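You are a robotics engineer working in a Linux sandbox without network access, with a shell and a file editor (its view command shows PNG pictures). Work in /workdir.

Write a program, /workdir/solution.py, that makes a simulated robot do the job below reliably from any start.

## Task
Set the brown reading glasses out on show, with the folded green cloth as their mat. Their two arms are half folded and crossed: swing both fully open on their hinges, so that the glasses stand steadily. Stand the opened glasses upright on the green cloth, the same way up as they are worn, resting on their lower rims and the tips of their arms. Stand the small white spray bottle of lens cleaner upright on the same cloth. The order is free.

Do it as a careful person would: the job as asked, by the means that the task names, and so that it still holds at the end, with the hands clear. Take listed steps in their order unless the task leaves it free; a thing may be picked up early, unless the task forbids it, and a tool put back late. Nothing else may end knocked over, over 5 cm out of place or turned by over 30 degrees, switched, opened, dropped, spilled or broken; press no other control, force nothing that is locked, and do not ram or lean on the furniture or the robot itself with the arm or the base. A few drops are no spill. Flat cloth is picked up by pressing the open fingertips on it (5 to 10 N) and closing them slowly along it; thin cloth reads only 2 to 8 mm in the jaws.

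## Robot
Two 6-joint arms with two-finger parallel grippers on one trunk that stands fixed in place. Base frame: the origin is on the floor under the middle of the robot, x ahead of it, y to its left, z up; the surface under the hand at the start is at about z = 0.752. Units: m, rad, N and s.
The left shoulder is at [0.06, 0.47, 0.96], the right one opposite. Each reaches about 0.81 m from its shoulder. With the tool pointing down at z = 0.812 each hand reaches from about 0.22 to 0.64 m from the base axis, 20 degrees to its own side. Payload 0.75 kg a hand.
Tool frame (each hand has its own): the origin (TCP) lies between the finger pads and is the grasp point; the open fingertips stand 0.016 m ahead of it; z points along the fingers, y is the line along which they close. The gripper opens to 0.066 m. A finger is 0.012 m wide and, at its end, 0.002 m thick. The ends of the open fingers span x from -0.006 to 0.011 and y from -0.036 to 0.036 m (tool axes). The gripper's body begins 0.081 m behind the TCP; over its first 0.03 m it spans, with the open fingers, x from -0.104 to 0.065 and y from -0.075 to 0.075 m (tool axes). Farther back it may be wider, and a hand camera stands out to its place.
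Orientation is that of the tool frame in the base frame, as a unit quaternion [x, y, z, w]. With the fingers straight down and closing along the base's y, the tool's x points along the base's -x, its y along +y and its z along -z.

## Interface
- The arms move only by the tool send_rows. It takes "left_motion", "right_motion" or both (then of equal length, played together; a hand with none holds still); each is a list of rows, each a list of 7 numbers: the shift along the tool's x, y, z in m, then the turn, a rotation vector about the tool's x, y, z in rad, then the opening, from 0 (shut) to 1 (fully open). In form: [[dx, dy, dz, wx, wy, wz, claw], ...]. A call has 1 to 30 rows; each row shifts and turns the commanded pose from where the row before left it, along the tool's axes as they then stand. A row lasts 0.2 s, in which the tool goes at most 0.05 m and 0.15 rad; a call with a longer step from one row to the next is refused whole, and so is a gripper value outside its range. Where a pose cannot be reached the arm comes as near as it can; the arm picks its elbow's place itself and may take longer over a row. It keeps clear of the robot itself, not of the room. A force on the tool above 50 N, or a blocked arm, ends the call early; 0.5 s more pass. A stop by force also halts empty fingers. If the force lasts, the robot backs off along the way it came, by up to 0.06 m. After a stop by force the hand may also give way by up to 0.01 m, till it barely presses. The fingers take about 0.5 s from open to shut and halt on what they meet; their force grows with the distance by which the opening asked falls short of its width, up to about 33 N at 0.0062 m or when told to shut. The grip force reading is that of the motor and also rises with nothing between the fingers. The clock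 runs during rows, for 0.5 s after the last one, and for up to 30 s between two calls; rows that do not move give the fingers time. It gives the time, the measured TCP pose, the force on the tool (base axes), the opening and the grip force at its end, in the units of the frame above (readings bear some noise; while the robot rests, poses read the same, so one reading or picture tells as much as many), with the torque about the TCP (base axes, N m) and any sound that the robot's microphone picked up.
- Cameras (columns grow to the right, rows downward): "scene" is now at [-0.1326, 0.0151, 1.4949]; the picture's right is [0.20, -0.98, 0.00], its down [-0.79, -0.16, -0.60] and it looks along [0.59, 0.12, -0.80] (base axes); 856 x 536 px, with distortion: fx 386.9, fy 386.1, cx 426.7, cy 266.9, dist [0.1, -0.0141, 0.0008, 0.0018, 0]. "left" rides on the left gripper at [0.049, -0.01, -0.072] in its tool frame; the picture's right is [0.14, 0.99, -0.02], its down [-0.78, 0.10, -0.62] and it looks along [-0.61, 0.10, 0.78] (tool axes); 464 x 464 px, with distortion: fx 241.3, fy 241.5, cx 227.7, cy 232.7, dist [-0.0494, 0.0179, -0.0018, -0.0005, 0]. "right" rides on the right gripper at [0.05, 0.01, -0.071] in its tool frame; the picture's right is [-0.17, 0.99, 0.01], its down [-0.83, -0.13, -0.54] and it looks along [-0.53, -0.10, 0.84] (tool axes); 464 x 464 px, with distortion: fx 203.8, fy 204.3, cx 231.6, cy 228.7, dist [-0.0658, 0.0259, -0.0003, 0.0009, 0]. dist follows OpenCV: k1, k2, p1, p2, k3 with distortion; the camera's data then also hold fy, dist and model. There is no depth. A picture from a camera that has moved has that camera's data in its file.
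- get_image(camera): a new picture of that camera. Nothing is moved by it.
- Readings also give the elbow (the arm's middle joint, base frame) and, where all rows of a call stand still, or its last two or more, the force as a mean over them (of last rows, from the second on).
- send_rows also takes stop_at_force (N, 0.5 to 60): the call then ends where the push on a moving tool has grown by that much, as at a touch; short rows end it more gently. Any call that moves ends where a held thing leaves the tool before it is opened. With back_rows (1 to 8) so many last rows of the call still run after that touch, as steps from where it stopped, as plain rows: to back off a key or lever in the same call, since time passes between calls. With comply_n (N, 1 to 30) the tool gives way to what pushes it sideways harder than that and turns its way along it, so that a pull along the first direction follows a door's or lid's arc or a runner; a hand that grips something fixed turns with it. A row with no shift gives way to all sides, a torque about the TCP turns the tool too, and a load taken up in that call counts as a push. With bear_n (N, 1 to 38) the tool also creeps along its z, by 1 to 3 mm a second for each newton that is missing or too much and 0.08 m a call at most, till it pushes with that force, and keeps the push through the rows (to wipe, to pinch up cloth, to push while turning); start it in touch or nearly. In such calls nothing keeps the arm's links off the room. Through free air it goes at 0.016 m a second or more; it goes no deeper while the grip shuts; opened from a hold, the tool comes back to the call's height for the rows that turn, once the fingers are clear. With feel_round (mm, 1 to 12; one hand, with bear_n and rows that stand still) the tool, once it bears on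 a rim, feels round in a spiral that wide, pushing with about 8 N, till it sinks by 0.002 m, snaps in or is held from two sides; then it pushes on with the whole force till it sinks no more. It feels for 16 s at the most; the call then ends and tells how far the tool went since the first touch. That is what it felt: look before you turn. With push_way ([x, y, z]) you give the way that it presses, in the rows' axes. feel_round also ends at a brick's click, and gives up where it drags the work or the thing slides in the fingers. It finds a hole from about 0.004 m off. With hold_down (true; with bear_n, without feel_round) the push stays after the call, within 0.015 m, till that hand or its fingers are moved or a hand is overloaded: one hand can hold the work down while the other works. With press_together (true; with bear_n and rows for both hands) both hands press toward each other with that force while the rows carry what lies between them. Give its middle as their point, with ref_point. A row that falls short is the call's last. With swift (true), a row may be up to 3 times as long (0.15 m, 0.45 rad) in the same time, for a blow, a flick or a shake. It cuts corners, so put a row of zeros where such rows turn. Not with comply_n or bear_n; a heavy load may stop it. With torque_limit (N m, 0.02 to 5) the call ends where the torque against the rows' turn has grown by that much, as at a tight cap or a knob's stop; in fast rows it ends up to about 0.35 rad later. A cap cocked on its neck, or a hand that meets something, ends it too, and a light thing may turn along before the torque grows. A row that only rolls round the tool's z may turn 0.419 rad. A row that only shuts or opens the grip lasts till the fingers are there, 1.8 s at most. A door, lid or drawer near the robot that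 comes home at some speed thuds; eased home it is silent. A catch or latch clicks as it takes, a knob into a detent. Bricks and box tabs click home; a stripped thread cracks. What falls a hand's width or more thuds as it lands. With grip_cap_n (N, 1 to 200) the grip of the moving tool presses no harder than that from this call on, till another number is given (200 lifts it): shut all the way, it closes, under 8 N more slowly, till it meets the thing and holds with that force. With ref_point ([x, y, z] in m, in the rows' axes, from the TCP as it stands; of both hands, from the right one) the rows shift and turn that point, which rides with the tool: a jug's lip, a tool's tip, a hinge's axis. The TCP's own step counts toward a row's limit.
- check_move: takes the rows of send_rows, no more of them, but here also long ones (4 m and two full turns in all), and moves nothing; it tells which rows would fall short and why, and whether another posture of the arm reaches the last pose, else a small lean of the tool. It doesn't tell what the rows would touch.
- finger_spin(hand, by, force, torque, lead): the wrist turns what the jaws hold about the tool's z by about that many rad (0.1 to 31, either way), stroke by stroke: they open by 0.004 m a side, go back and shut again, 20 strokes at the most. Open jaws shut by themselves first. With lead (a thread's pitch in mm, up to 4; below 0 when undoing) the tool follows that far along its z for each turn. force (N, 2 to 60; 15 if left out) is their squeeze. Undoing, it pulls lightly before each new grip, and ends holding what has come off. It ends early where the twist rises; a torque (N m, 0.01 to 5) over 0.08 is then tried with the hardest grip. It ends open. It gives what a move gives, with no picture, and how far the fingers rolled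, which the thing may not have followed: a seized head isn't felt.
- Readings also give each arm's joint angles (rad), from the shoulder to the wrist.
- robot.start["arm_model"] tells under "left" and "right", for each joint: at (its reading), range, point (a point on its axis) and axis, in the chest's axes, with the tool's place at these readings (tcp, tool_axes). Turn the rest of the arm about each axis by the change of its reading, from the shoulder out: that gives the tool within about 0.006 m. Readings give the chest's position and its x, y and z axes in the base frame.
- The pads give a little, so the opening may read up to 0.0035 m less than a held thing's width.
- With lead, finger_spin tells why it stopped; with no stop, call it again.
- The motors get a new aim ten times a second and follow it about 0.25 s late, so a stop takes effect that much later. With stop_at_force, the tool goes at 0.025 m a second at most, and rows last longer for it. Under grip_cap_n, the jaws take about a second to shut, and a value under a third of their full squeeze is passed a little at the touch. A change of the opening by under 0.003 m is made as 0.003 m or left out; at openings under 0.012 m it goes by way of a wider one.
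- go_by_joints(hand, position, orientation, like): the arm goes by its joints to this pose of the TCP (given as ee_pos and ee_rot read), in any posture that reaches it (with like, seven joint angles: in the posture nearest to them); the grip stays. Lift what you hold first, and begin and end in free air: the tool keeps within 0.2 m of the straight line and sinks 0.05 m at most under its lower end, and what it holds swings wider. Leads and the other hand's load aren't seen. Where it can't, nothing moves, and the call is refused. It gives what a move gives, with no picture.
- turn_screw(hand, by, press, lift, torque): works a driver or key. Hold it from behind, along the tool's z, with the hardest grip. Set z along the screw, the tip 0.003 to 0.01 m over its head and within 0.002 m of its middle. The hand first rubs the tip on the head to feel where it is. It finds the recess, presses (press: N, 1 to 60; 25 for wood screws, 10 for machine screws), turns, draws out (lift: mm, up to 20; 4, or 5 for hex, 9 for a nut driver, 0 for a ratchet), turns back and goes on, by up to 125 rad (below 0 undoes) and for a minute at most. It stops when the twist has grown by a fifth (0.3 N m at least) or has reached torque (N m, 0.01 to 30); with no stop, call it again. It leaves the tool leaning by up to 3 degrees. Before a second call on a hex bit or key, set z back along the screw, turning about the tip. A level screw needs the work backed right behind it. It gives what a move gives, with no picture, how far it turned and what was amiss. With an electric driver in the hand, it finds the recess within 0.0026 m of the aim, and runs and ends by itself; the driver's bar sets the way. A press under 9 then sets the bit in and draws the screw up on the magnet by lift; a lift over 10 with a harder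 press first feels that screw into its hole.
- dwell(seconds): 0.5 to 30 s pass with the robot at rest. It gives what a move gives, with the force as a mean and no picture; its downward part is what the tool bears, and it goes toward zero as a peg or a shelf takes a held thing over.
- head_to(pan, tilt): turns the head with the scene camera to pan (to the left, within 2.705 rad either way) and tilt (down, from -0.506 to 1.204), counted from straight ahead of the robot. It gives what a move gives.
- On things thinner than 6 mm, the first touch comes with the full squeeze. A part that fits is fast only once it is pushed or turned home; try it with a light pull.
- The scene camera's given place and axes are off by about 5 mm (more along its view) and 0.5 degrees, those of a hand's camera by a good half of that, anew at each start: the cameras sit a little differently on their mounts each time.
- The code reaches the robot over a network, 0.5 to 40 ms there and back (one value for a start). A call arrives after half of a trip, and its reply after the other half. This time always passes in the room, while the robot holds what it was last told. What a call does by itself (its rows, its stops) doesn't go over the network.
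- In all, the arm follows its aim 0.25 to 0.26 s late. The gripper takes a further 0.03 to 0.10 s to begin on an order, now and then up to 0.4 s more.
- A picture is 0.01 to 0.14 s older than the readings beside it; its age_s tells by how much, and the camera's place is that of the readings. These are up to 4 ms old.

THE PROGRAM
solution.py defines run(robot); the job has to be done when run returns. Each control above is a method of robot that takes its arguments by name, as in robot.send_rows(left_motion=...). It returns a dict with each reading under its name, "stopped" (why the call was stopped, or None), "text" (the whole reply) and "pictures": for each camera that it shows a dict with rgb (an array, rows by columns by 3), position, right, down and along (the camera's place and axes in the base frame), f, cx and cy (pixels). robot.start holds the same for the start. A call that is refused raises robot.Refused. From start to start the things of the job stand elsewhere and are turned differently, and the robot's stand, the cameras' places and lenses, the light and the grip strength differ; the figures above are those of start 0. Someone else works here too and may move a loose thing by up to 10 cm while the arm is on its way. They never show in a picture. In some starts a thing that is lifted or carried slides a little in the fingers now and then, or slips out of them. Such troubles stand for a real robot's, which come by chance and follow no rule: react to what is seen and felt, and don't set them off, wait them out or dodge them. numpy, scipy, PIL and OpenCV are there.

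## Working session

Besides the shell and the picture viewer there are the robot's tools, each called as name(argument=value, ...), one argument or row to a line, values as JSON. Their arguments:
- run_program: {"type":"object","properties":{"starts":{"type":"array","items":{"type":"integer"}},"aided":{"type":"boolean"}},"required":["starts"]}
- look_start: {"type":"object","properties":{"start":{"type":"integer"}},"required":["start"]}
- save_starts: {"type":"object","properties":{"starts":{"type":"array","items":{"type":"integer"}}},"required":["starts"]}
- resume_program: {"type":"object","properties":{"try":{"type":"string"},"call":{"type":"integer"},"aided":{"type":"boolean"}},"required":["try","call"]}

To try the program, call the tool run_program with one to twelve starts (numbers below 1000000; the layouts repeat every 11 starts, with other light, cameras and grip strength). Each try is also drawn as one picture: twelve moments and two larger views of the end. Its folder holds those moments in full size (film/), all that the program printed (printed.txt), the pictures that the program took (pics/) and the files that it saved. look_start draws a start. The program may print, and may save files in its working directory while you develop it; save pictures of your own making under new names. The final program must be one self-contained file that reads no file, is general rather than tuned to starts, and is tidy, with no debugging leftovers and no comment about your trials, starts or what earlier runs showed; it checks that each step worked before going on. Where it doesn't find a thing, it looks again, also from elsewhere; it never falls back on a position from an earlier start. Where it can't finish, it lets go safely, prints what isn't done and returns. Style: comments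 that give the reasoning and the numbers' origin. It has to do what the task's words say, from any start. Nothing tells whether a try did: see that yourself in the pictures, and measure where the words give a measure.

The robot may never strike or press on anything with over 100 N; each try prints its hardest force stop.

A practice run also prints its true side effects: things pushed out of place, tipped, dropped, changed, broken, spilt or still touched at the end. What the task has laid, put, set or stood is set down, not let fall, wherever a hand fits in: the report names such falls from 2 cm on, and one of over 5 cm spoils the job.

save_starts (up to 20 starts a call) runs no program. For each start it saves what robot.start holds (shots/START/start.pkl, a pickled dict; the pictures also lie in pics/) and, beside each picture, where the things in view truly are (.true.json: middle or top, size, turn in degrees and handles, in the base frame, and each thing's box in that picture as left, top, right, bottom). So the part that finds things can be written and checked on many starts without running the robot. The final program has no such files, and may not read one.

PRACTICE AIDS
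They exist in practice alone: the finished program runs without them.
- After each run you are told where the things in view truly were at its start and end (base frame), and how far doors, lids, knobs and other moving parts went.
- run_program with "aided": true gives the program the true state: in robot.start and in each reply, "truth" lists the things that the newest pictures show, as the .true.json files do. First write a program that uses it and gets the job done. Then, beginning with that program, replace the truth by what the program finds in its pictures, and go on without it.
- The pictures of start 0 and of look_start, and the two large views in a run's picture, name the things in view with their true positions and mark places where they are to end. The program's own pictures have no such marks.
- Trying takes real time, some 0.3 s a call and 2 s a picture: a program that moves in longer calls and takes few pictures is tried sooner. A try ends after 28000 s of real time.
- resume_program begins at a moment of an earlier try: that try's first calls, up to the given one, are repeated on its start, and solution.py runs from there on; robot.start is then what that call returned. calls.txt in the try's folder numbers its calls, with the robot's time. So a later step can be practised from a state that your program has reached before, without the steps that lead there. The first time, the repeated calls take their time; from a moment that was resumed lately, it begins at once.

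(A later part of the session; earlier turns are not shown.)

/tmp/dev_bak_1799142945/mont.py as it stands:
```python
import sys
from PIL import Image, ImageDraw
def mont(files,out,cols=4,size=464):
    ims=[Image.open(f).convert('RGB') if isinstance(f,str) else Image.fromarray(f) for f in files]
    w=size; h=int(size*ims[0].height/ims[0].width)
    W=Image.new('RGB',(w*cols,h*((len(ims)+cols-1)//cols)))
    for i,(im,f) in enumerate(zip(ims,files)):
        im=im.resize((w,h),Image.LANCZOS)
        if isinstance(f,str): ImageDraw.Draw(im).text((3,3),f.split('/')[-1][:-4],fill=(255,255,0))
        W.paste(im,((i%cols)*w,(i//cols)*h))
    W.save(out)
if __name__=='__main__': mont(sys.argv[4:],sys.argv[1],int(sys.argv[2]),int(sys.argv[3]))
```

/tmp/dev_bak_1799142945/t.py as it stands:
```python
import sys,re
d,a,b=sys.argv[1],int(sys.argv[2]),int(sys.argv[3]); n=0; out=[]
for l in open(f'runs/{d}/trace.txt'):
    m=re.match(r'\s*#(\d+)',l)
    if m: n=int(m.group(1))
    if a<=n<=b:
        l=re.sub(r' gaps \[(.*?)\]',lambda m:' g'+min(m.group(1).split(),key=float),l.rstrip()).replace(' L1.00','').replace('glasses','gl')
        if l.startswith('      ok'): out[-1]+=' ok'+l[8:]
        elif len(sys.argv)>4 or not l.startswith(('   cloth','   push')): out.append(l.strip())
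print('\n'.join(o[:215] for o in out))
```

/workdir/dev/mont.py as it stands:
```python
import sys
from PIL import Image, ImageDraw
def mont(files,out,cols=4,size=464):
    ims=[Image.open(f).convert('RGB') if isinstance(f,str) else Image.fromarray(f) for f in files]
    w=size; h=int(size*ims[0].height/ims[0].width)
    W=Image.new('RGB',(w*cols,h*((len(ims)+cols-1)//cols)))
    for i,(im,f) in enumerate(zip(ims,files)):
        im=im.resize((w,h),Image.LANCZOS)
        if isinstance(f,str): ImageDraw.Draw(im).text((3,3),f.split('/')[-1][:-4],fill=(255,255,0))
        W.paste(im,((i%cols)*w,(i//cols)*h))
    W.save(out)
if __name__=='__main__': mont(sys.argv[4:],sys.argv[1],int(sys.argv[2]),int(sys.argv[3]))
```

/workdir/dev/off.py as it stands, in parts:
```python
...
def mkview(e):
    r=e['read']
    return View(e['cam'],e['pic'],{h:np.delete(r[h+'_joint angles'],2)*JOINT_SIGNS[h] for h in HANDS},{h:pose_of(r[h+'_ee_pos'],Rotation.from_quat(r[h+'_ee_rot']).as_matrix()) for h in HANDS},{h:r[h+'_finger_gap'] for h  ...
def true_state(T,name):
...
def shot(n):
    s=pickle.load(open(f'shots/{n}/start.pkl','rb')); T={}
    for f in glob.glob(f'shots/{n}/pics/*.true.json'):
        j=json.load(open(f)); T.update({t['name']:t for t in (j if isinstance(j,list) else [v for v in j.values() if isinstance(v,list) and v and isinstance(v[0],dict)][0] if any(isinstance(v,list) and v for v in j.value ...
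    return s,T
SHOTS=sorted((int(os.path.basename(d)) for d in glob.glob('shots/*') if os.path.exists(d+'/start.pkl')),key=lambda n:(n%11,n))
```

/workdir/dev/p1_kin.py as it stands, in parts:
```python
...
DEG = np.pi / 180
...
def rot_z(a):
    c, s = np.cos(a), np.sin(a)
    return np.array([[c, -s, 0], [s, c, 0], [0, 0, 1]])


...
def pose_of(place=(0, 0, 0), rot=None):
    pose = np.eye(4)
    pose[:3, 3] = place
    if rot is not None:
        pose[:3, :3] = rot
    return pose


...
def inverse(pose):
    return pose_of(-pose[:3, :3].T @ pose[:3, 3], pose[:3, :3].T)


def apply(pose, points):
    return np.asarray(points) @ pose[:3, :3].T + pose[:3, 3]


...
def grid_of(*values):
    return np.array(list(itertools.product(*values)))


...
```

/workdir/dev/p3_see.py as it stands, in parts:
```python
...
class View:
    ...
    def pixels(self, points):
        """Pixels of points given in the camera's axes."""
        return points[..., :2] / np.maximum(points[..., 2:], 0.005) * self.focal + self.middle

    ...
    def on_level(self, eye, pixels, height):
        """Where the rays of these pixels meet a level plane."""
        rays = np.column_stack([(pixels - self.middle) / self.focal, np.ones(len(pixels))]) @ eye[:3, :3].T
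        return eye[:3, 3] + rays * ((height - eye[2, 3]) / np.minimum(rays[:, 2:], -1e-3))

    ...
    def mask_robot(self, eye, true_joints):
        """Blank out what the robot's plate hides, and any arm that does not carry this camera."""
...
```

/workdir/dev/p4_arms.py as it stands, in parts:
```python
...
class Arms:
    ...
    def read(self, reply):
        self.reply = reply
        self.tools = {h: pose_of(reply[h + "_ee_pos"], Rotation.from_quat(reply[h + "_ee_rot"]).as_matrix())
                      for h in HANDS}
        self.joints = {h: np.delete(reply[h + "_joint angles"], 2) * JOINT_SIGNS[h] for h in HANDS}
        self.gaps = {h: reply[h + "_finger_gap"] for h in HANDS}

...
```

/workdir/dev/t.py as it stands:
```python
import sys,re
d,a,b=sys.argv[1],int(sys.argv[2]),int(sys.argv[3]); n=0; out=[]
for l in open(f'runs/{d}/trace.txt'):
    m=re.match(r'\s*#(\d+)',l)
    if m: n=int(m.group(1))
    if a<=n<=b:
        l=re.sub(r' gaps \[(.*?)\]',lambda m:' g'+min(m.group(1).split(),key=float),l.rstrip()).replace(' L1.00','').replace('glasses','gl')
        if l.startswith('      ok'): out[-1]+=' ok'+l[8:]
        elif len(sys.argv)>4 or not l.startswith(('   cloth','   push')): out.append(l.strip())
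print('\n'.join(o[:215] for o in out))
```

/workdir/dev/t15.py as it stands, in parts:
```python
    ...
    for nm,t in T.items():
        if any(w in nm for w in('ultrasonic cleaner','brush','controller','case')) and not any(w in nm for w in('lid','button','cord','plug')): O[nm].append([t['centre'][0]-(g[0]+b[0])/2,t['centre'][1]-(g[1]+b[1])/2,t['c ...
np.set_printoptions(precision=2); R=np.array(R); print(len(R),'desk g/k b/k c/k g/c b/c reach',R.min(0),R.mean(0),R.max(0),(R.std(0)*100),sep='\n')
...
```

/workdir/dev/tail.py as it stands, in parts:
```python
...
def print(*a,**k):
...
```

```bash
cd /workdir; cat > dev/t35.py <<'EOF'
exec(open('dev/off.py').read()); np.set_printoptions(precision=2,suppress=True,linewidth=200)
G={}
for n in SHOTS:
    s,T=shot(n)
    try: c=true_state(T,'cloth')
    except KeyError: print(n,'no cloth'); continue
    for k in G:
        if k[0]==n%11 and np.linalg.norm(c[:3]-k[1:])<.012: G[k].append(n); break
    else: G[(n%11,*c[:3])]=[n]
for k,v in G.items():
    s,T=shot(v[0]); f=lambda nm:np.array(T[nm]['centre'][:2]) if nm in T else np.full(2,np.nan)
    print(k[0],v[0],f'x{len(v)}',np.array(k[1:]),f('reading glasses')-k[1:3],f('spray bottle')-k[1:3],np.array(s['head pan, tilt']))
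print(len(G),len(SHOTS))
EOF
python dev/t35.py | tr -s ' '
```

```text
0 0 x6 [0.32 0.16 0.75] [ 0.22 -0.23] [ 0.24 -0.07] [0.2 0.93]
0 220 x5 [0.28 0.15 0.71] [ 0.21 -0.21] [ 0.21 -0.07] [0.42 1.13]
1 1 x6 [0.39 0.2 0.79] [ 0.16 -0.34] [ 0.2 -0.07] [-0.07 0.99]
1 12 x4 [0.36 0.16 0.71] [ 0.13 -0.3 ] [ 0.18 -0.06] [0.13 0.96]
1 452 x1 [0.35 0.18 0.75] [ 0.14 -0.32] [ 0.19 -0.06] [0.29 1.06]
2 2 x7 [0.29 0.02 0.68] [ 0.2 -0.08] [0.24 0.05] [-0.51 1.1 ]
3 3 x3 [0.3 0.08 0.74] [ 0.27 -0.28] [ 0.22 -0.11] [0.02 0.9 ]
3 14 x4 [0.38 0.05 0.78] [ 0.29 -0.3 ] [ 0.26 -0.13] [0. 0.81]
3 223 x2 [0.24 0.24 0.7 ] [ 0.27 -0.25] [ 0.24 -0.1 ] [-0.06 1.17]
4 4 x5 [0.35 0.05 0.79] [ 0.23 -0.06] [0.28 0.08] [-0.25 1.02]
4 15 x6 [0.28 0.07 0.69] [ 0.2 -0.05] [0.25 0.07] [-0.29 1.18]
4 477 x1 [0.31 0.08 0.74] [ 0.22 -0.05] [0.26 0.08] [0.36 1.07]
5 5 x7 [0.35 0.24 0.75] [ 0.22 -0.24] [ 0.25 -0.11] [0.18 0.75]
5 203 x4 [0.37 0.06 0.79] [ 0.24 -0.25] [ 0.26 -0.11] [0.03 0.9 ]
5 456 x1 [0.31 0.18 0.72] [ 0.21 -0.22] [ 0.23 -0.11] [0.49 0.89]
6 17 x12 [0.39 0.51 0.8 ] [ 0.24 -0.06] [0.24 0.11] [0.92 0.78]
6 413 x1 [0.29 0.08 0.69] [ 0.21 -0.05] [0.2 0.1] [-0.25 1.12]
7 7 x5 [0.36 0.19 0.75] [ 0.21 -0.23] [ 0.22 -0.07] [0.56 1.02]
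7 18 x5 [ 0.39 -0.15 0.78] [ 0.22 -0.24] [ 0.23 -0.07] [-0.7 1. ]
8 8 x10 [ 0.41 -0.05 0.8 ] [ 0.26 -0.13] [ 0.23 -0.02] [0.16 0.9 ]
8 404 x3 [ 0.26 -0.75 0.76] [-0.13 -0.25] [-0.02 -0.22] [-1.15 0.56]
9 9 x6 [0.29 0.19 0.74] [ 0.19 -0.18] [ 0.2 -0.03] [0.19 1.12]
9 218 x4 [0.29 0.18 0.71] [ 0.18 -0.17] [ 0.19 -0.03] [0.42 0.96]
10 10 x4 [ 0.4 -0.06 0.8 ] [ 0.21 -0.26] [ 0.28 -0.14] [0.19 0.87]
10 109 x6 [0.26 0.28 0.69] [ 0.2 -0.24] [ 0.24 -0.12] [0.16 1.13]
25 118
```

```bash
cd /workdir && sed -n 1,172p dev/p3_see.py
```

```text
# ---------------------------------------------------------------- pictures

PLATFORM_EDGE, PLATFORM_TOP, PLATFORM_UNDERSIDE = 0.18, 0.835, 0.765  # the robot's own plate, as its cameras see it
SEARCH_STEP = 0.011  # about four pixels of the scene camera
FINEST_WIRE = 1.4  # pixels
BINS = 8  # line directions told apart in the evidence maps


def blur(image, sigma):
    return cv2.GaussianBlur(image, (0, 0), sigma)


def slid(image, du, dv):
    """The image as read at an offset of (du, dv) pixels."""
    return cv2.warpAffine(image, np.float32([[1, 0, du], [0, 1, dv]]), image.shape[1::-1],
                          flags=cv2.INTER_LINEAR | cv2.WARP_INVERSE_MAP, borderMode=cv2.BORDER_REPLICATE)


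def flanks(image, distance):
    """For each line direction: the image read on either side of the line."""
    for angle in np.arange(BINS) * np.pi / BINS:
        du, dv = -np.sin(angle) * distance, np.cos(angle) * distance
        yield slid(image, du, dv), slid(image, -du, -dv)


def squashed(maps, half):
    """Keep what is line-like, not spot-like, and scale it to 0..1 (0.5 at `half`)."""
    maps = np.maximum(np.array(maps), 0)
    maps = np.maximum(maps - 0.5 * np.roll(maps, BINS // 2, axis=0), 0)
    return maps / (maps + np.float32(half))


class View:
    """An undistorted picture, with the state of the arms when it was taken."""

    def __init__(self, camera, picture, joints, tools, gaps):
        self.camera, self.joints, self.tools, self.gaps = camera, joints, tools, gaps
        self.focal = np.array([picture["f"], picture.get("fy", picture["f"])])
        self.middle = np.array([picture["cx"], picture["cy"]])
        matrix = np.array([[self.focal[0], 0, self.middle[0]], [0, self.focal[1], self.middle[1]], [0, 0, 1]])
        rgb = np.ascontiguousarray(picture["rgb"])
        self.height, self.width = rgb.shape[:2]
        u, v = cv2.initUndistortRectifyMap(matrix, np.array(picture.get("dist", np.zeros(5)), float), None,
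                                           matrix, (self.width, self.height), cv2.CV_32FC1)
        self.rgb = cv2.remap(rgb, u, v, cv2.INTER_CUBIC, borderMode=cv2.BORDER_REPLICATE)
        # In logarithms, brightness and colour cast drop out of differences; 12 tames the grain in the dark.
        self.log = np.log(self.rgb.astype(np.float32) + 12)
        red, green, blue = blur(self.log, 0.6).transpose(2, 0, 1)
        self.green = green - np.maximum(red, blue)
        self.white = (red + green) / 2  # the desk mat is bluish, so blue is left out
        self.bright = np.percentile(self.white, 95)
        axes = np.column_stack([picture["right"], picture["down"], picture["along"]])
        self.given = pose_of(picture["position"], Rotation.from_matrix(axes).as_matrix())
        self.clear = ((u > 2) & (v > 2) & (u < self.width - 3) & (v < self.height - 3)).astype(np.uint8)
        self.clear[[0, -1]] = self.clear[:, [0, -1]] = 0
        if camera in HANDS:
            self.mount = inverse(tools[camera]) @ self.given
            for corners in finger_corners(gaps[camera]):
                self.blank(apply(inverse(self.mount), corners))

    def pixels(self, points):
        """Pixels of points given in the camera's axes."""
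        return points[..., :2] / np.maximum(points[..., 2:], 0.005) * self.focal + self.middle

    def cells(self, pixels):
        """Row and column indices; what is outside the picture falls on its blank border."""
        return (np.clip(pixels[..., 1] + 0.5, 0, self.height - 1).astype(int),
                np.clip(pixels[..., 0] + 0.5, 0, self.width - 1).astype(int))

    def shows(self, points):
        """Whether points, given in the camera's axes, fall on the clear part of the picture."""
        return self.clear[self.cells(self.pixels(points))] > 0

    def clear_sight(self):
        """The line of sight, in tool axes, that is farthest from the fingers and the picture's edge."""
        rows, columns = np.indices(self.clear.shape)
        rays = unit(np.dstack([(np.dstack([columns, rows]) - self.middle) / self.focal, np.ones(rows.shape)]))
        rays = rays @ self.mount[:3, :3].T
        coarse = rays[::8, ::8].reshape(-1, 3)
        room, _ = cKDTree(rays[self.clear == 0][::5]).query(coarse)
        return coarse[np.argmax(room + 0.5 * coarse[:, 2])]  # rather along the fingers than across them

    def on_level(self, eye, pixels, height):
        """Where the rays of these pixels meet a level plane."""
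        rays = np.column_stack([(pixels - self.middle) / self.focal, np.ones(len(pixels))]) @ eye[:3, :3].T
        return eye[:3, 3] + rays * ((height - eye[2, 3]) / np.minimum(rays[:, 2:], -1e-3))

    def blank(self, points):
        cv2.fillConvexPoly(self.clear, cv2.convexHull(self.pixels(points).round().astype(np.int32)), 0)

    def mask_robot(self, eye, true_joints):
        """Blank out what the robot's plate hides, and any arm that does not carry this camera."""
        for hand in set(HANDS) - {self.camera}:
            tool = tool_at(hand, true_joints[hand])
            for corners in finger_corners(self.gaps[hand]):
                self.blank(apply(inverse(eye) @ tool, corners))
            for *centre, radius in moved_balls(inverse(eye), arm_balls(hand, tool, self.gaps[hand])[FINGER_BALLS:]):
                if centre[2] > radius:
                    cv2.circle(self.clear, tuple(int(c) for c in self.pixels(np.array(centre))),
                               int(radius / centre[2] * self.focal[0]), 0, -1)
        if eye[2, 3] > PLATFORM_TOP:
            grid = np.indices((self.width, self.height)).T.reshape(-1, 2)
            hidden = self.on_level(eye, grid, PLATFORM_TOP)[:, 0] < PLATFORM_EDGE + 0.005
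            self.clear[hidden.reshape(self.clear.shape)] = 0


# ---------------------------------------------------------------- the things' shapes
# A thing's state is x, y, z of its foot, yaw, pitch, roll, size, and for the glasses the
# two fold angles. Outlines are in the thing's own axes and were triangulated from hand
# camera pictures. Each gives points, their tangents and the number of their part.

POSE, SIZE, FOLDS = slice(6), 6, slice(7, None)
ANY_FOLD = 40 * DEG  # half the hinges' range


def strokes(*curves):
    """Join polylines, each given with its part's number, into one outline."""
    return (np.vstack([c for c, _ in curves]), np.vstack([unit(np.gradient(c, axis=0)) for c, _ in curves]),
            np.concatenate([np.full(len(c), part) for c, part in curves]))


def state_pose(state):
    return pose_of(state[:3], rot_z(state[3]) @ rot_y(state[4]) @ rot_x(state[5]))


def pose_state(pose, near):
    """Place and angles of a pose, each angle within half a turn of those of the state `near`."""
    m = pose[:3, :3]
    angles = np.array([np.arctan2(m[1, 0], m[0, 0]), -np.arcsin(np.clip(m[2, 0], -1, 1)),
                       np.arctan2(m[2, 1], m[2, 2])])
    return np.r_[pose[:3, 3], near[3:6] + wrap(angles - near[3:6])]


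class Shape:
    """SIZES and YAWS set the grid of a search; EXTRA is the usual size (and folds) of the thing.

    FEET are the discs (x, y, z, radius) on which it is to stand in the end. `balls` cover a thing that
    can be gripped, and `pinched` gives points that come to lie midway between the pads in some hold."""
    WIRE = 0.0  # the breadth of the outline itself
    PLAIN = 0.35  # the mean evidence that a true outline has at the least

    def likeness(self, view, eye, state):
        """How well (0..1) the colours within the outline suit the thing."""
        return 1.0

    def shortlist(self, view, eye, states, slack):
        """Those of many states, each good to `slack` pixels, that are worth a closer look."""
        return states

    @staticmethod
    def colours(view, eye, state, points, image):
        """The image's values at those of the thing's points that are in sight."""
        cells = view.cells(view.pixels(apply(inverse(eye) @ state_pose(state), points * state[6])))
        seen = view.clear[cells] > 0
        return image[cells][seen] if seen.any() else 0 * image[cells]

    def outline_from(self, eye, state):
        return self.outline(apply(inverse(state_pose(state)), eye[:3, 3]) / state[6])

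    def mishaps(self, state):
        """Other states in which a knock or a fall may leave the thing."""
        return []

    def bent(self, states, points, parts):
        return points[None]

    def placed(self, states, points, parts):
        """Outline points in the base frame, for each of many states."""
        turns = Rotation.from_euler("ZYX", states[:, 3:6]).as_matrix() * states[:, 6, None, None]
        return self.bent(states, points, parts) @ turns.transpose(0, 2, 1) + states[:, None, :3]
```

```bash
cd /workdir && sed -n '/^class Cloth/,$p' dev/p3_see.py
```

```text
class Cloth(Shape):
    """In m at size 1, with y along its longer side. All of its outline is part 0."""
    name = "cloth"
    CORNERS = np.array([[-79, 82, 8], [75.5, 82.5, 11], [80, -61, 12], [60, -85, 7], [-79.5, -72, 10],
                        [-79, 78, 1], [74, 76, 1], [75, -66, 1], [-79, -66, 1]]) / 1000
    TOP_LAYER = np.array([[-78, 80], [75, 81], [78, -62], [-78, -69]]) / 1000  # the lower layers stick out
    TOP, MIDDLE = 0.0135, UP * 0.01
    SIZES, YAWS, EXTRA, EXTRA_SIGMA = (0.85, 1.0, 1.15), 24, [1.0], [0.1]

    def outline(self, eye):
        shadow = (self.CORNERS[:, :2] - eye[:2]) / (eye[2] - self.CORNERS[:, 2:])
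        hull = self.CORNERS[cv2.convexHull(shadow.astype(np.float32), returnPoints=False).ravel()]
        return strokes(*[(a + (b - a) * np.linspace(0.06, 0.94, 20)[:, None], 0)
                         for a, b in zip(hull, np.roll(hull, 1, axis=0)) if np.linalg.norm(b - a) > 0.06])

    def likeness(self, view, eye, state):
        inside = np.mgrid[-0.06:0.061:0.02, -0.06:0.061:0.02, 0.01:0.011].reshape(3, -1).T
        return float(np.median(self.colours(view, eye, state, inside, view.green)) > 0.15)

    def evidence(self, view, width):
        rgb = blur(view.rgb.astype(np.float32), 0.8)
        green = np.clip((rgb[..., 1] - np.maximum(rgb[..., 0], rgb[..., 2])), -5, None)
        return squashed([abs(a - b) for a, b in flanks(green, 1.5)], 8)


GLASSES, BOTTLE, CLOTH = Glasses(), Bottle(), Cloth()


# ---------------------------------------------------------------- fitting a shape to a picture

class Fit:
    """A state that explains a picture, and how well it does."""

    def __init__(self, shape, state, free, information, surprise, parts, seen, strength):
        self.shape, self.state, self.free, self.information = shape, state, free, information
        self.parts, self.seen, self.strength = parts, seen, strength
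        self.likeness = 1.0
        self.jumped = []  # the folds that were found far from where they were expected
        self.surprise = surprise  # standard deviations from what was expected

    def share_seen(self, part=None):
        return self.seen.mean() if part is None else self.seen[self.parts == part].mean()

    def support(self, part=None):
        """Mean evidence (0..1) on the visible outline."""
        chosen = self.seen if part is None else self.seen & (self.parts == part)
        return self.strength[chosen].sum() / (chosen.sum() + 2)

    def lacking(self):
        """Which of the two arms or sides are in sight, yet not to be found where the outline has them."""
        return [part for part in (1, 2)
                if self.seen[self.parts == part].sum() > 15 and self.support(part) < 0.57 * self.shape.PLAIN]

    def is_plain(self, share):
        """Whether this share of the outline is in sight and has evidence."""
        return self.share_seen() > share and self.support() > self.shape.PLAIN and not self.lacking()

    def is_absent(self):
        """Whether the picture lacks a thing that it ought to show. That much can be told even between the fingers."""
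        return self.share_seen() > 0.1 and self.support() < 0.77 * self.shape.PLAIN

    def merit(self):
        """For ranking rivals: how much of the whole outline has clear evidence."""
        return self.likeness * np.where(self.seen, np.minimum(self.strength / 0.55, 1), 0.4).mean()


class Matcher:
    """Lays the outline of one shape on one picture, as seen from the camera pose `eye`."""

    def __init__(self, shape, view, eye, points):
        """`points` are about where the outline will lie; they tell which breadths of wire to expect."""
        self.shape, self.view, self.eye = shape, view, eye
        points = apply(inverse(eye), points)
        octaves = self.octaves(points[view.shows(points)])
        self.finest, self.broadest = np.percentile(octaves, [10, 95]).round().astype(int) if len(octaves) else (0, 0)
        self.maps = np.array([shape.evidence(view, FINEST_WIRE * 2 ** octave) * view.clear
                              for octave in range(self.finest, self.broadest + 1)])
        self.softened = {}
        self.random = np.random.default_rng(0)

    def octaves(self, points):
        """How often the finest breadth has to be doubled to match a wire at these points in the camera's axes."""
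        breadth = self.shape.WIRE * self.view.focal[0] / np.maximum(points[..., 2], 0.02)
        return np.log2(np.maximum(breadth / FINEST_WIRE, 1))

    def soft(self, level):
        """Evidence spread by `level` pixels, less its surroundings so that clutter earns nothing."""
        if level not in self.softened:
            disc = cv2.getStructuringElement(cv2.MORPH_ELLIPSE, (2 * int(0.6 * level) + 1,) * 2)
            spread = [np.array([blur(cv2.dilate(m * m, disc), 0.6 * level) for m in maps]) for maps in self.maps]
            self.softened[level] = np.array([maps - 0.7 * blur(maps.mean(axis=0), 2 + level)
                                             for maps in spread]) * self.view.clear
        return self.softened[level]

    def outline(self, state, every=1):
        return tuple(a[::every] for a in self.shape.outline_from(self.eye, state))

    def drawn(self, states, outline):
        """For each of many states: the outline's pixels, its directions, and which evidence maps apply there."""
        points, tangents, parts = outline
        both = self.shape.placed(states, np.vstack([points, points + 1e-3 * tangents]), np.tile(parts, 2))
        points, ahead = np.split(apply(inverse(self.eye), both), 2, axis=1)
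        pixels = self.view.pixels(points)
        directions = self.view.pixels(ahead) - pixels
        bins = np.rint(np.arctan2(directions[..., 1], directions[..., 0]) * BINS / np.pi).astype(int) % BINS
        octaves = np.clip(np.rint(self.octaves(points)), self.finest, self.broadest).astype(int)
        return pixels, directions, octaves - self.finest, bins

    def scores(self, states, outline, level):
        scores = []
        for batch in np.array_split(states, len(states) // 3000 + 1):
            pixels, _, octaves, bins = self.drawn(batch, outline)
            scores.append(self.soft(level)[(octaves, bins, *self.view.cells(pixels))].mean(axis=1))
        return np.concatenate(scores)

    def slopes(self, state, outline):
        """The outline's derivatives by the state, in grains: pixels, or more where a wire looks broad."""
        pixels, _, octaves, _ = self.drawn(state + 1e-5 * np.eye(len(state) + 1, len(state), -1), outline)
        grains = np.maximum(1, FINEST_WIRE * 2 ** (self.finest + octaves[0]) / 4.5)
        return (pixels[1:] - pixels[0]).transpose(1, 2, 0) / 1e-5 / grains[:, None, None], grains

    def climb(self, mean, cov, crowd):
        """The best state within the expected scatter: keep the best guesses and scatter them ever less."""
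        outline = self.outline(mean, every=2)
        in_sight = self.view.clear[self.view.cells(self.drawn(mean[None], outline)[0][0])] > 0
        slopes = self.slopes(mean, outline)[0][in_sight]
        metric = np.einsum("pik,pil->kl", slopes, slopes) / (len(slopes) + 1)
        scatter = np.sqrt(np.trace(metric @ cov))  # in pixels
        states = mean + self.draw(1.5 * cov, crowd)
        states[0] = mean
        for level in [n for n in (8, 5, 5, 3, 3, 2, 2, 1) if n <= max(3, scatter / 2)]:
            best = states[np.argsort(-self.scores(states, outline, level))[:crowd // 80]]
            step = np.linalg.inv(np.linalg.inv(cov) * 4 + metric * 8 / level ** 2)
            states = np.vstack([best, np.repeat(best, 20, axis=0) + self.draw(step, 20 * len(best))])
        return best[0]

    def draw(self, cov, count):
        return self.random.standard_normal((count, len(cov))) @ np.linalg.cholesky(cov).T

    def peaks(self, state, outline, grains, reach):
        """At each point of the outline: its pixel and normal, and the offset and strength of the best evidence."""
        pixels, directions, octaves, bins = (a[0] for a in self.drawn(state[None], outline))
        normals = unit(directions)[:, ::-1] * [-1, 1]
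        steps = np.arange(-reach, reach + 0.01, 0.25)
        grid = (pixels[:, None] + (normals * grains[:, None])[:, None] * steps[:, None]).astype(np.float32)
        profiles = np.array([[cv2.remap(m, grid, None, cv2.INTER_CUBIC) for m in maps] for maps in self.maps])
        profiles = profiles[octaves, bins, np.arange(len(pixels))]
        best = (profiles * np.exp(-0.2 * (steps / reach) ** 4)).argmax(axis=1)
        inner = (best > 0) & (best < len(steps) - 1)
        return pixels, normals, steps[best], np.maximum(profiles[np.arange(len(best)), best], 0) * inner

    def refine(self, state, mean, cov):
        """Robust least squares on the distances across the outline, held by the expectation."""
        prior = np.linalg.inv(cov)
        clear = cv2.erode(self.view.clear, np.ones((5, 5), np.uint8))
        for reach in (4, 3, 3, 2.5, 2.5, 2.5):
            outline = self.outline(state)
            slopes, grains = self.slopes(state, outline)
            pixels, normals, offsets, strength = self.peaks(state, outline, grains, reach)
            seen = clear[self.view.cells(pixels)] > 0
            near = 1 / (1 + (offsets / (0.4 * reach)) ** 2)
            # Neighbouring points err together, so each counts as if it were only good to 1.3 pixels.
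            weights = seen * near * np.minimum(strength / 0.6, 1) ** 2 / 1.3 ** 2
            across = np.einsum("pi,pik->pk", normals, slopes)
            information = across.T @ (weights[:, None] * across)
            free = information @ state + across.T @ (weights * offsets)
            state = np.linalg.solve(information + prior, free + prior @ mean)
        surprise = np.sqrt((state - mean) @ prior @ (state - mean))
        strength *= np.exp(-(offsets / 1.5) ** 4)
        return Fit(self.shape, state, free, information, surprise, outline[2], seen, strength)

    def fit(self, mean, cov, crowd=2500, spreads=(0.02, 0.2, 1)):
        """The best of the fits begun near the expectation and far from it; a far one has to be clearly better."""
        fits = [self.refine(self.climb(mean, cov * spread, crowd), mean, cov) for spread in spreads]
        fit = max(fits, key=lambda fit: fit.merit() - 0.006 * fit.surprise ** 2)
        if self.shape is GLASSES and fit.support(0) > 0.33 and fit.lacking():
            fit = self.with_swung_arms(fit, mean, cov.copy())
        fit.likeness = self.shape.likeness(self.view, self.eye, fit.state)
        return fit

    def with_swung_arms(self, fit, mean, cov):
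        """Where the glasses' front is found without an arm, seek that arm at every fold."""
        state, folds = fit.state, [SIZE + part for part in fit.lacking()]
        for fold in folds:
            states = np.tile(state, (86, 1))
            states[:, fold] = np.arange(86) * DEG
            state = states[self.scores(states, self.outline(state), 1).argmax()]
        cov[folds, folds] += ANY_FOLD ** 2
        swung = self.refine(state, mean, cov)
        swung.jumped = folds
        return swung if swung.merit() > fit.merit() + 0.05 and not swung.lacking() else fit

    def search(self, places, like, sizes, yaws, sigma, count):
        """Try the state `like` at all these places, sizes and yaws, and fit the best `count` of them."""
        places = places[self.view.shows(apply(inverse(self.eye), places))]
        if len(places) == 0:
            return []
        states = np.tile(like, (len(places), len(sizes), yaws, 1))
        states[..., :3] = places[:, None, None]
        # Yaws count from the way to the camera, so that one outline serves for a round thing.
        states[..., 3] += heading((self.eye[:3, 3] - places).T)[:, None, None] + np.arange(yaws) * 2 * np.pi / yaws
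        states[..., 6] = np.array(sizes)[:, None]
        outline = self.outline(states[len(states) // 2, 0, 0])
        states = states.reshape(-1, len(like))
        pixels_per_m = self.view.focal[0] / np.linalg.norm(places.mean(axis=0) - self.eye[:3, 3])
        level = int(np.clip(round(0.7 * SEARCH_STEP * pixels_per_m), 2, 8))
        states = self.shape.shortlist(self.view, self.eye, states, level)
        if len(states) == 0:
            return []
        for every, keep in ((max(len(outline[0]) // 13, 1), 800 * count), (2, 60 * count)):
            if len(states) > keep:
                states = states[np.argsort(-self.scores(states, [a[::every] for a in outline], level))[:keep]]
        states = states[np.argsort(-self.scores(states, outline, level))]
        fits = []
        while len(states) and len(fits) < count:
            if self.shape.likeness(self.view, self.eye, states[0]) > 0.4:
                fits.append(self.fit(states[0], np.diag(np.square(sigma)), 800, [1]))
                states = states[(np.linalg.norm(states[:, :2] - states[0, :2], axis=1) > 0.02)
                                | (abs(wrap(states[:, 3] - states[0, 3])) > 0.3)]
            else:
                states = states[1:]
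        return fits


# ---------------------------------------------------------------- what the robot believes

class Belief:
    """One Kalman filter over the things, the desk's height and the robot's own errors.

    The joints' true angles differ from their readings by offsets and by sag, and the cameras
    sit a little off their given places. Every outline that is fitted tells about all of these,
    so the arms calibrate themselves as they look. A held thing is kept relative to its hand."""

    def __init__(self, joints=None):
        self.x, self.cov, self.at = np.zeros(0), np.zeros((0, 0)), {}
        self.holder = {}
        self.reset("desk", [0.75], [0.05])  # about 0.752, give or take 8 percent
        self.reset("view", np.zeros(6), np.ones(6))
        self.reset("scene camera", np.zeros(6), [0.004, 0.004, 0.008] + [0.45 * DEG] * 3)
        for hand in HANDS:
            self.reset(hand, np.zeros(9), np.array([1.2, 1.5, 2, 3, 3, 3, 0.7, 0.7, 0.7]) * DEG)
            self.reset(hand + " camera", np.zeros(6), [0.002, 0.002, 0.003] + [0.3 * DEG] * 3)
        for hand, q in (joints or {}).items():
            # The fingertips lie degrees but only millimetres from their reading: the offsets largely cancel.
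            self.learn_zero(lambda x: (tool_at(hand, self.true_joints(hand, q, x)) - tool_at(hand, q))[:3, 3],
                            [0.005] * 3)

    def __getitem__(self, name):
        return self.x[self.at[name]].copy()

    def __contains__(self, name):
        return name in self.at

    def copy(self):
        return copy.deepcopy(self)

    def restore(self, earlier):
        vars(self).update(vars(earlier.copy()))

    def sigma(self, name):
        return np.sqrt(np.diag(self.cov)[self.at[name]])

    def reset(self, name, mean, sigma, which=slice(None)):
        """Start (some of) a block's numbers afresh."""
        if name not in self.at:
            self.at[name] = np.arange(len(self.x), len(self.x) + len(mean))
            self.x, self.cov = np.r_[self.x, mean], block_diag(self.cov, np.eye(len(mean)))
        index = self.at[name][which]
        self.cov[index, :] = self.cov[:, index] = 0
        self.x[index], self.cov[index, index] = mean, np.square(sigma)

    def loosen(self, name, sigma, which=POSE):
        """Allow for an unknown change of some of a block's numbers."""
        index = self.at[name][which]
        self.cov[index, index] += np.square(sigma)

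    def slip(self, name, sigma):
        """Allow for a held thing having slid along the tool's axes and turned about them."""
        index, undo, state = self.at[name][:6], self.holder[name][1], self[name]
        _, slopes = self.linear(lambda six: pose_state(inverse(undo) @ nudge(six) @ undo @ state_pose(state), state),
                                np.zeros(6))
        self.cov[np.ix_(index, index)] += slopes @ np.diag(np.square(sigma)) @ slopes.T

    def linear(self, function, x):
        """Value and derivatives of a function of the filter's numbers."""
        value = np.atleast_1d(function(x))
        return value, np.column_stack([(function(x + step) - value) / 1e-6 for step in 1e-6 * np.eye(len(x))])

    def learn(self, function, information, free):
        """Take in a measurement of function(x), given as information matrix and vector."""
        x = self.x
        for _ in range(3):
            value, slopes = self.linear(function, x)
            spread = self.cov @ slopes.T
            gain = spread @ np.linalg.inv(np.eye(len(value)) + information @ slopes @ spread)
            x = self.x + gain @ (free - information @ (value + slopes @ (self.x - x)))
        cov = self.cov - gain @ information @ spread.T
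        self.x, self.cov = x, (cov + cov.T) / 2

    def learn_zero(self, function, sigma):
        self.learn(function, np.diag(1 / np.square(sigma)), np.zeros(len(sigma)))

    def true_joints(self, hand, q, x=None):
        errors = (self.x if x is None else x)[self.at[hand]]
        # Sag grows with the level lever of what hangs beyond shoulder, elbow and wrist.
        upper, fore = np.sin(q[1] + ELBOW_CRANK), np.sin(q[1] + q[2])
        tool = np.sin(q[1] + q[2]) * np.cos(q[4]) + np.cos(q[1] + q[2]) * np.sin(q[4]) * np.cos(q[3])
        sag = errors[6:] * [upper - 0.7, fore - 1 + tool / 3, tool]
        return q + errors[:6] + [0, sag[0], sag[1], 0, sag[2], 0]

    def correction(self, hand, q, x=None):
        """What turns a pose that is read at the joint angles q into the true one."""
        return tool_at(hand, self.true_joints(hand, q, x)) @ inverse(tool_at(hand, q))

    def eye(self, view, x=None):
        """The true pose of a picture's camera."""
        x = self.x if x is None else x
        eye = view.given @ nudge(x[self.at[view.camera + " camera"]] + x[self.at["view"]])
        return self.correction(view.camera, view.joints[view.camera], x) @ eye if view.camera in HANDS else eye

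    def pose(self, name, arms, x=None):
        """A thing's pose, with the arms as they stand in `arms` (a view or the robot)."""
        pose = state_pose((self.x if x is None else x)[self.at[name]])
        if name in self.holder:
            hand, undo = self.holder[name]
            pose = self.correction(hand, arms.joints[hand], x) @ arms.tools[hand] @ undo @ pose
        return pose

    def hand_over(self, name, arms, hand):
        """From now on the thing rides with this hand, or (None) stays where it is."""
        index, pose = self.at[name][:6], self.pose(name, arms)
        near = pose_state(pose, self[name])
        undo = None if hand is None else inverse(arms.tools[hand])

        def rewritten(x):
            pose = self.pose(name, arms, x)
            if hand is not None:
                pose = inverse(self.correction(hand, arms.joints[hand], x)) @ pose
            x = x.copy()
            x[index] = pose_state(pose, near)
            return x

        self.x, slopes = self.linear(rewritten, self.x)
        self.cov = slopes @ self.cov @ slopes.T
        self.holder.pop(name, None)
        if hand is not None:
            self.holder[name] = hand, undo

    def begin(self, view):
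        """Open a new picture. Play in the joints puts each one a little off the calibration."""
        shift, turn = (0.001, 0.3 * DEG) if view.camera in HANDS else (0.0003, 0.03 * DEG)
        self.reset("view", np.zeros(6), [shift] * 3 + [turn] * 3)
        view.mask_robot(self.eye(view), {hand: self.true_joints(hand, view.joints[hand]) for hand in HANDS})

    def apparent(self, name, view):
        """The function that gives a thing's state as it seems from where the camera is now believed to be."""
        eye = self.eye(view)
        near = pose_state(self.pose(name, view), self[name])
        return lambda x: np.r_[pose_state(eye @ inverse(self.eye(view, x)) @ self.pose(name, view, x), near),
                               x[self.at[name][6:]]]

    def expect(self, name, view):
        mean, slopes = self.linear(self.apparent(name, view), self.x)
        return mean, slopes @ self.cov @ slopes.T + 1e-10 * np.eye(len(mean))

    def match(self, shape, view):
        """Fit a thing near where it is expected."""
        mean, cov = self.expect(shape.name, view)
        eye = self.eye(view)
        points, _, parts = shape.outline_from(eye, mean)
        return Matcher(shape, view, eye, shape.placed(mean[None], points, parts)[0]).fit(mean, cov)

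    def accept(self, shape, view, fit):
        self.loosen(shape.name, ANY_FOLD, fit.jumped)
        self.learn(self.apparent(shape.name, view), fit.information, fit.free)
```

```bash
cd /workdir && cat > /tmp/v.py <<'EOF'
exec(open('dev/off.py').read()); np.set_printoptions(precision=3)
side=[n for n in SHOTS if true_state(shot(n)[1],'cloth')[1]<-.5]; print(side)
ims=[]
for n in side:
    s,T=shot(n); print(n,s['head pan, tilt'],s['left_ee_pos'],s['right_ee_pos'],s['right_joint angles'],s['left_joint angles'])
s,T=shot(side[0]); print([j['range'] for j in s['arm_model']['right']['joints']] if 'joints' in s['arm_model']['right'] else s['arm_model']['right'].keys())
print({k:np.round(t['centre'],2).tolist() for k,t in T.items()})
def top(n,z,x0,x1,y0,y1,res=.003):
    s,T=shot(n); v=mkview(dict(cam='scene',pic=s['pictures']['scene'],read=s))
    X,Y=np.meshgrid(np.arange(x1,x0,-res),np.arange(y1,y0,-res),indexing='ij'); px=v.pixels(apply(inverse(v.given),np.dstack([X,Y,0*X+z]))).astype('float32')
    im=cv2.remap((255*(v.rgb/255.)**.55).astype('uint8'),px,None,cv2.INTER_LINEAR)
    for x in np.arange(-1.5,1.5,.1):
        for y in np.arange(-1.5,1.5,.1): cv2.circle(im,(int((y1-y)/res),int((x1-x)/res)),3 if abs(x)<.01 or abs(y+.5)<.01 else 1,(255,255,0),-1)
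    return im
a=top(side[0],.835,-.7,.9,-1.4,0); b=top(side[1],.758,-.7,.9,-1.4,0)
c=[cv2.resize((255*(shot(n)[0]['pictures']['scene']['rgb']/255.)**.6).astype('uint8'),(a.shape[1],292)) for n in side[1:]]
cv2.imwrite('v/a.png',np.vstack([np.hstack([a,b]),np.hstack(c)])[...,::-1])
EOF
python /tmp/v.py
```

```text
[404, 426, 459]
404 [-1.15, 0.557] [0.2863, -0.0384, 0.9492] [0.3852, -0.4252, 0.9729] [0.14, -0.051, 0.0, 1.925, -0.002, 1.279, 0.136] [1.152, 0.831, 0.0, 0.639, 0.0, 1.691, 1.148]
426 [-1.056, 0.883] [0.2879, -0.0266, 0.9494] [0.1741, -0.8101, 1.0769] [-1.248, 0.012, 0.0, 1.501, 0.0, 1.649, -1.248] [1.14, 0.763, 0.0, 0.764, 0.0, 1.632, 1.138]
459 [-1.47, 0.663] [0.3533, -0.009, 0.9706] [0.3024, -0.3489, 1.0801] [0.464, -0.281, 0.0, 1.803, -0.002, 1.634, 0.463] [1.021, 0.927, 0.0, 0.38, 0.0, 1.852, 1.018]
dict_keys(['at', 'range', 'point', 'axis', 'slides', 'tcp', 'tool_axes'])
{'reading glasses left temple': [0.07, -1.01, 0.78], 'reading glasses right temple': [0.08, -1.04, 0.78], 'reading glasses': [0.13, -1.0, 0.78], 'folded cleaning cloth': [0.26, -0.75, 0.77], 'spray bottle': [0.24, -0.98, 0.8]}
```

View /workdir/v/a.png

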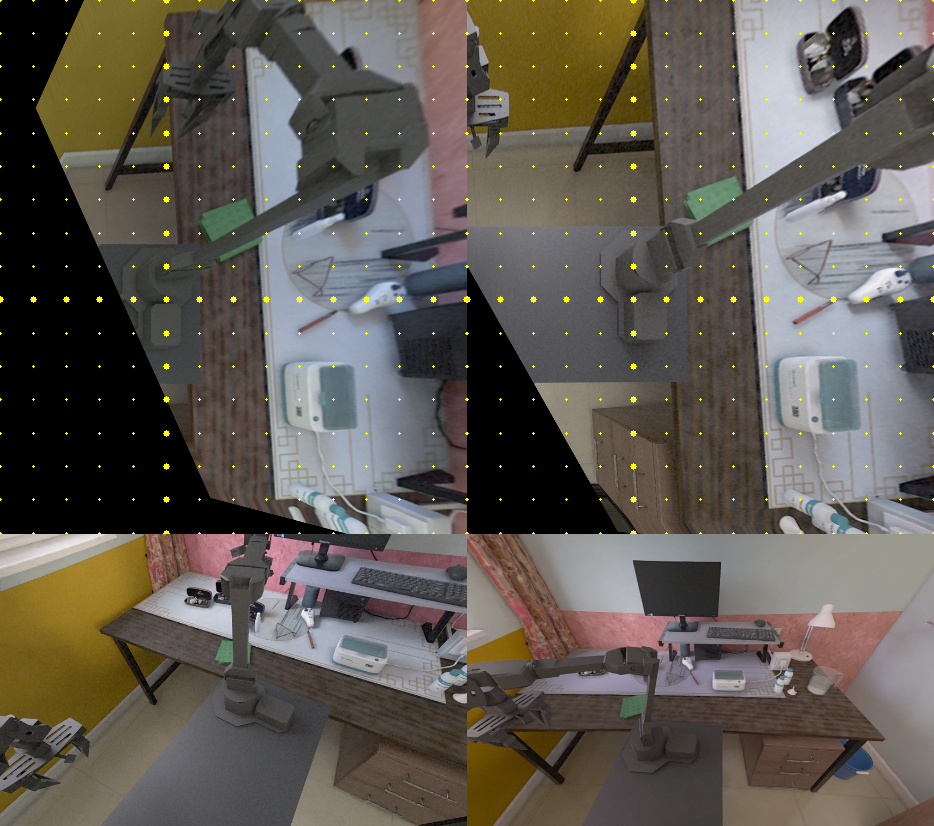

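```bash
cd /workdir && cat > dev/t36.py <<'EOF'
exec(open('dev/off.py').read()); np.set_printoptions(precision=2)
def edge(view,eye,z):
    ways, depths = np.arange(-130, 131, 1.5) * DEG, np.arange(0.2, 1.1, 0.01)
    grid = grid_of(depths, np.arange(-0.7, 0.71, 0.02), [z]).reshape(len(depths), -1, 3)
    cells = view.cells(view.pixels(np.array([apply(inverse(eye), grid @ rot_z(way).T) for way in ways])))
    white, clear = view.white[cells], view.clear[cells]
    steps = (np.clip(white[:, 2:] - white[:, :-2], -.7, .7) * clear[:, 2:] * clear[:, :-2]).mean(axis=2)
    i,j=np.unravel_index(steps.argmax(),steps.shape)
    rival=steps[(abs(ways-ways[i])>.3)[:,None]|(abs(depths[1:-1]-depths[j+1])>.1)[None]].max()
    return ways[i],depths[j+1],steps.max(),rival
R=[];t=time.time()
for n in SHOTS:
    s,T=shot(n); v=mkview(dict(cam='scene',pic=s['pictures']['scene'],read=s)); v.mask_robot(v.given,v.joints); c=true_state(T,'cloth')
    if c[1]<-.5:
        v=mkview(dict(cam='scene',pic=s['pictures']['scene'],read=s)); g=np.indices((v.width,v.height)).T.reshape(-1,2); p=v.on_level(v.given,g,.835); v.clear[((p[:,0]<.185)&(p[:,0]>-.265)&(abs(p[:,1])<.615)).reshape(v.clear.shape)]=0
    w,d,sc,rv=edge(v,v.given,c[2]); F=inverse(pose_of(rot=rot_z(w))@pose_of([d,0,0]))
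    f=lambda nm:apply(F,T[nm]['centre'])[0] if nm in T else np.nan
    R.append([n,w/DEG,d,sc,rv/sc,apply(F,c[:3])[0],f('reading glasses'),f('spray bottle'),f('keyboard'),f('ultrasonic cleaner'),f('blue glasses case'),f('game controller')])
R=np.array(R); print(time.time()-t)
print('n way d score rival cloth glasses bottle keyboard cleaner case controller')
for q in(0,5,50,95,100): print(np.nanpercentile(R,q,axis=0))
print(R[np.argsort(-R[:,4])[:4]]); print(R[R[:,1]<-50])
EOF
python dev/t36.py
```

```text
9.714995622634888
n way d score rival cloth glasses bottle keyboard cleaner case controller
[  0.   -86.5    0.25   0.29   0.18  -0.18   0.03   0.07   0.25   0.07   0.19   0.2 ]
[ 6.7  -5.5   0.38  0.33  0.2  -0.16  0.05  0.09  0.25  0.08  0.2   0.22]
[407.5    0.5    0.45   0.63   0.32  -0.12   0.1    0.11   0.27   0.09   0.22   0.24]
[477.15   5.     0.53   0.7    0.86  -0.08   0.15   0.14   0.3    0.11   0.24   0.29]
[483.     6.5    0.87   0.7    0.99   0.16   0.41   0.41   0.3    0.37   0.25   0.34]
[[  8.     3.5    0.25   0.5    0.99   0.16   0.41   0.39    nan    nan    nan    nan]
 [204.     2.     0.51   0.4    0.98  -0.1    0.14   0.15    nan   0.11    nan    nan]
 [461.     5.     0.54   0.32   0.94  -0.14   0.05   0.12    nan    nan    nan    nan]
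 [402.     2.     0.53   0.37   0.9   -0.12   0.12   0.13    nan   0.09    nan    nan]]
[[404.   -86.5    0.86   0.66   0.2   -0.09   0.15   0.13    nan    nan    nan    nan]
 [426.   -86.5    0.86   0.65   0.42  -0.09   0.15   0.13    nan    nan   0.23    nan]
 [459.   -86.5    0.87   0.64   0.31  -0.1    0.14    nan    nan    nan    nan    nan]]
```

```bash
cd /workdir && for v in "np.clip(white[:, 2:] - white[:, :-2], -1.5, 1.5)" "(np.clip(white[:, 2:] - white[:, :-2], -.5, .5)*(white[:,2:]>view.bright-.6))" ; do sed "s/np.clip(white\[:, 2:\] - white\[:, :-2\], -.7, .7)/$v/" dev/t36.py > /tmp/t.py; python /tmp/t.py | sed -n '3p;7,10p' | cut -c1-60; done; cat > /tmp/v.py <<'EOF'
exec(open('dev/off.py').read())
c=[cv2.resize(shot(n)[0]['pictures']['scene']['rgb'],(428,268),interpolation=cv2.INTER_AREA) for n in (8,204,461)]
cv2.imwrite('v/a.png',np.hstack(c)[...,::-1])
EOF
python /tmp/v.py
```

```text
[  0.   -86.5    0.37   0.42   0.11  -0.18   0.03   0.07   0
[483.     6.5    0.87   1.48   0.71  -0.07   0.16   0.15   0
[[468.     2.     0.53   0.42   0.71  -0.12   0.12   0.13   
 [457.     2.     0.52   0.57   0.7   -0.11   0.13   0.14   
 [  8.     3.5    0.51   0.91   0.61  -0.1    0.15   0.13   
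[  0.   -86.5    0.37   0.05   0.15  -0.18   0.03   0.07   0
[483.    62.     0.87   0.5    0.99  -0.01   0.16   0.2    0
[[105.    62.     0.65   0.05   0.99  -0.01   0.05   0.2    
 [ 16.    -2.5    0.49   0.05   0.73  -0.15   0.08   0.1    
 [438.     6.5    0.43   0.11   0.64  -0.12   0.04   0.07   
```

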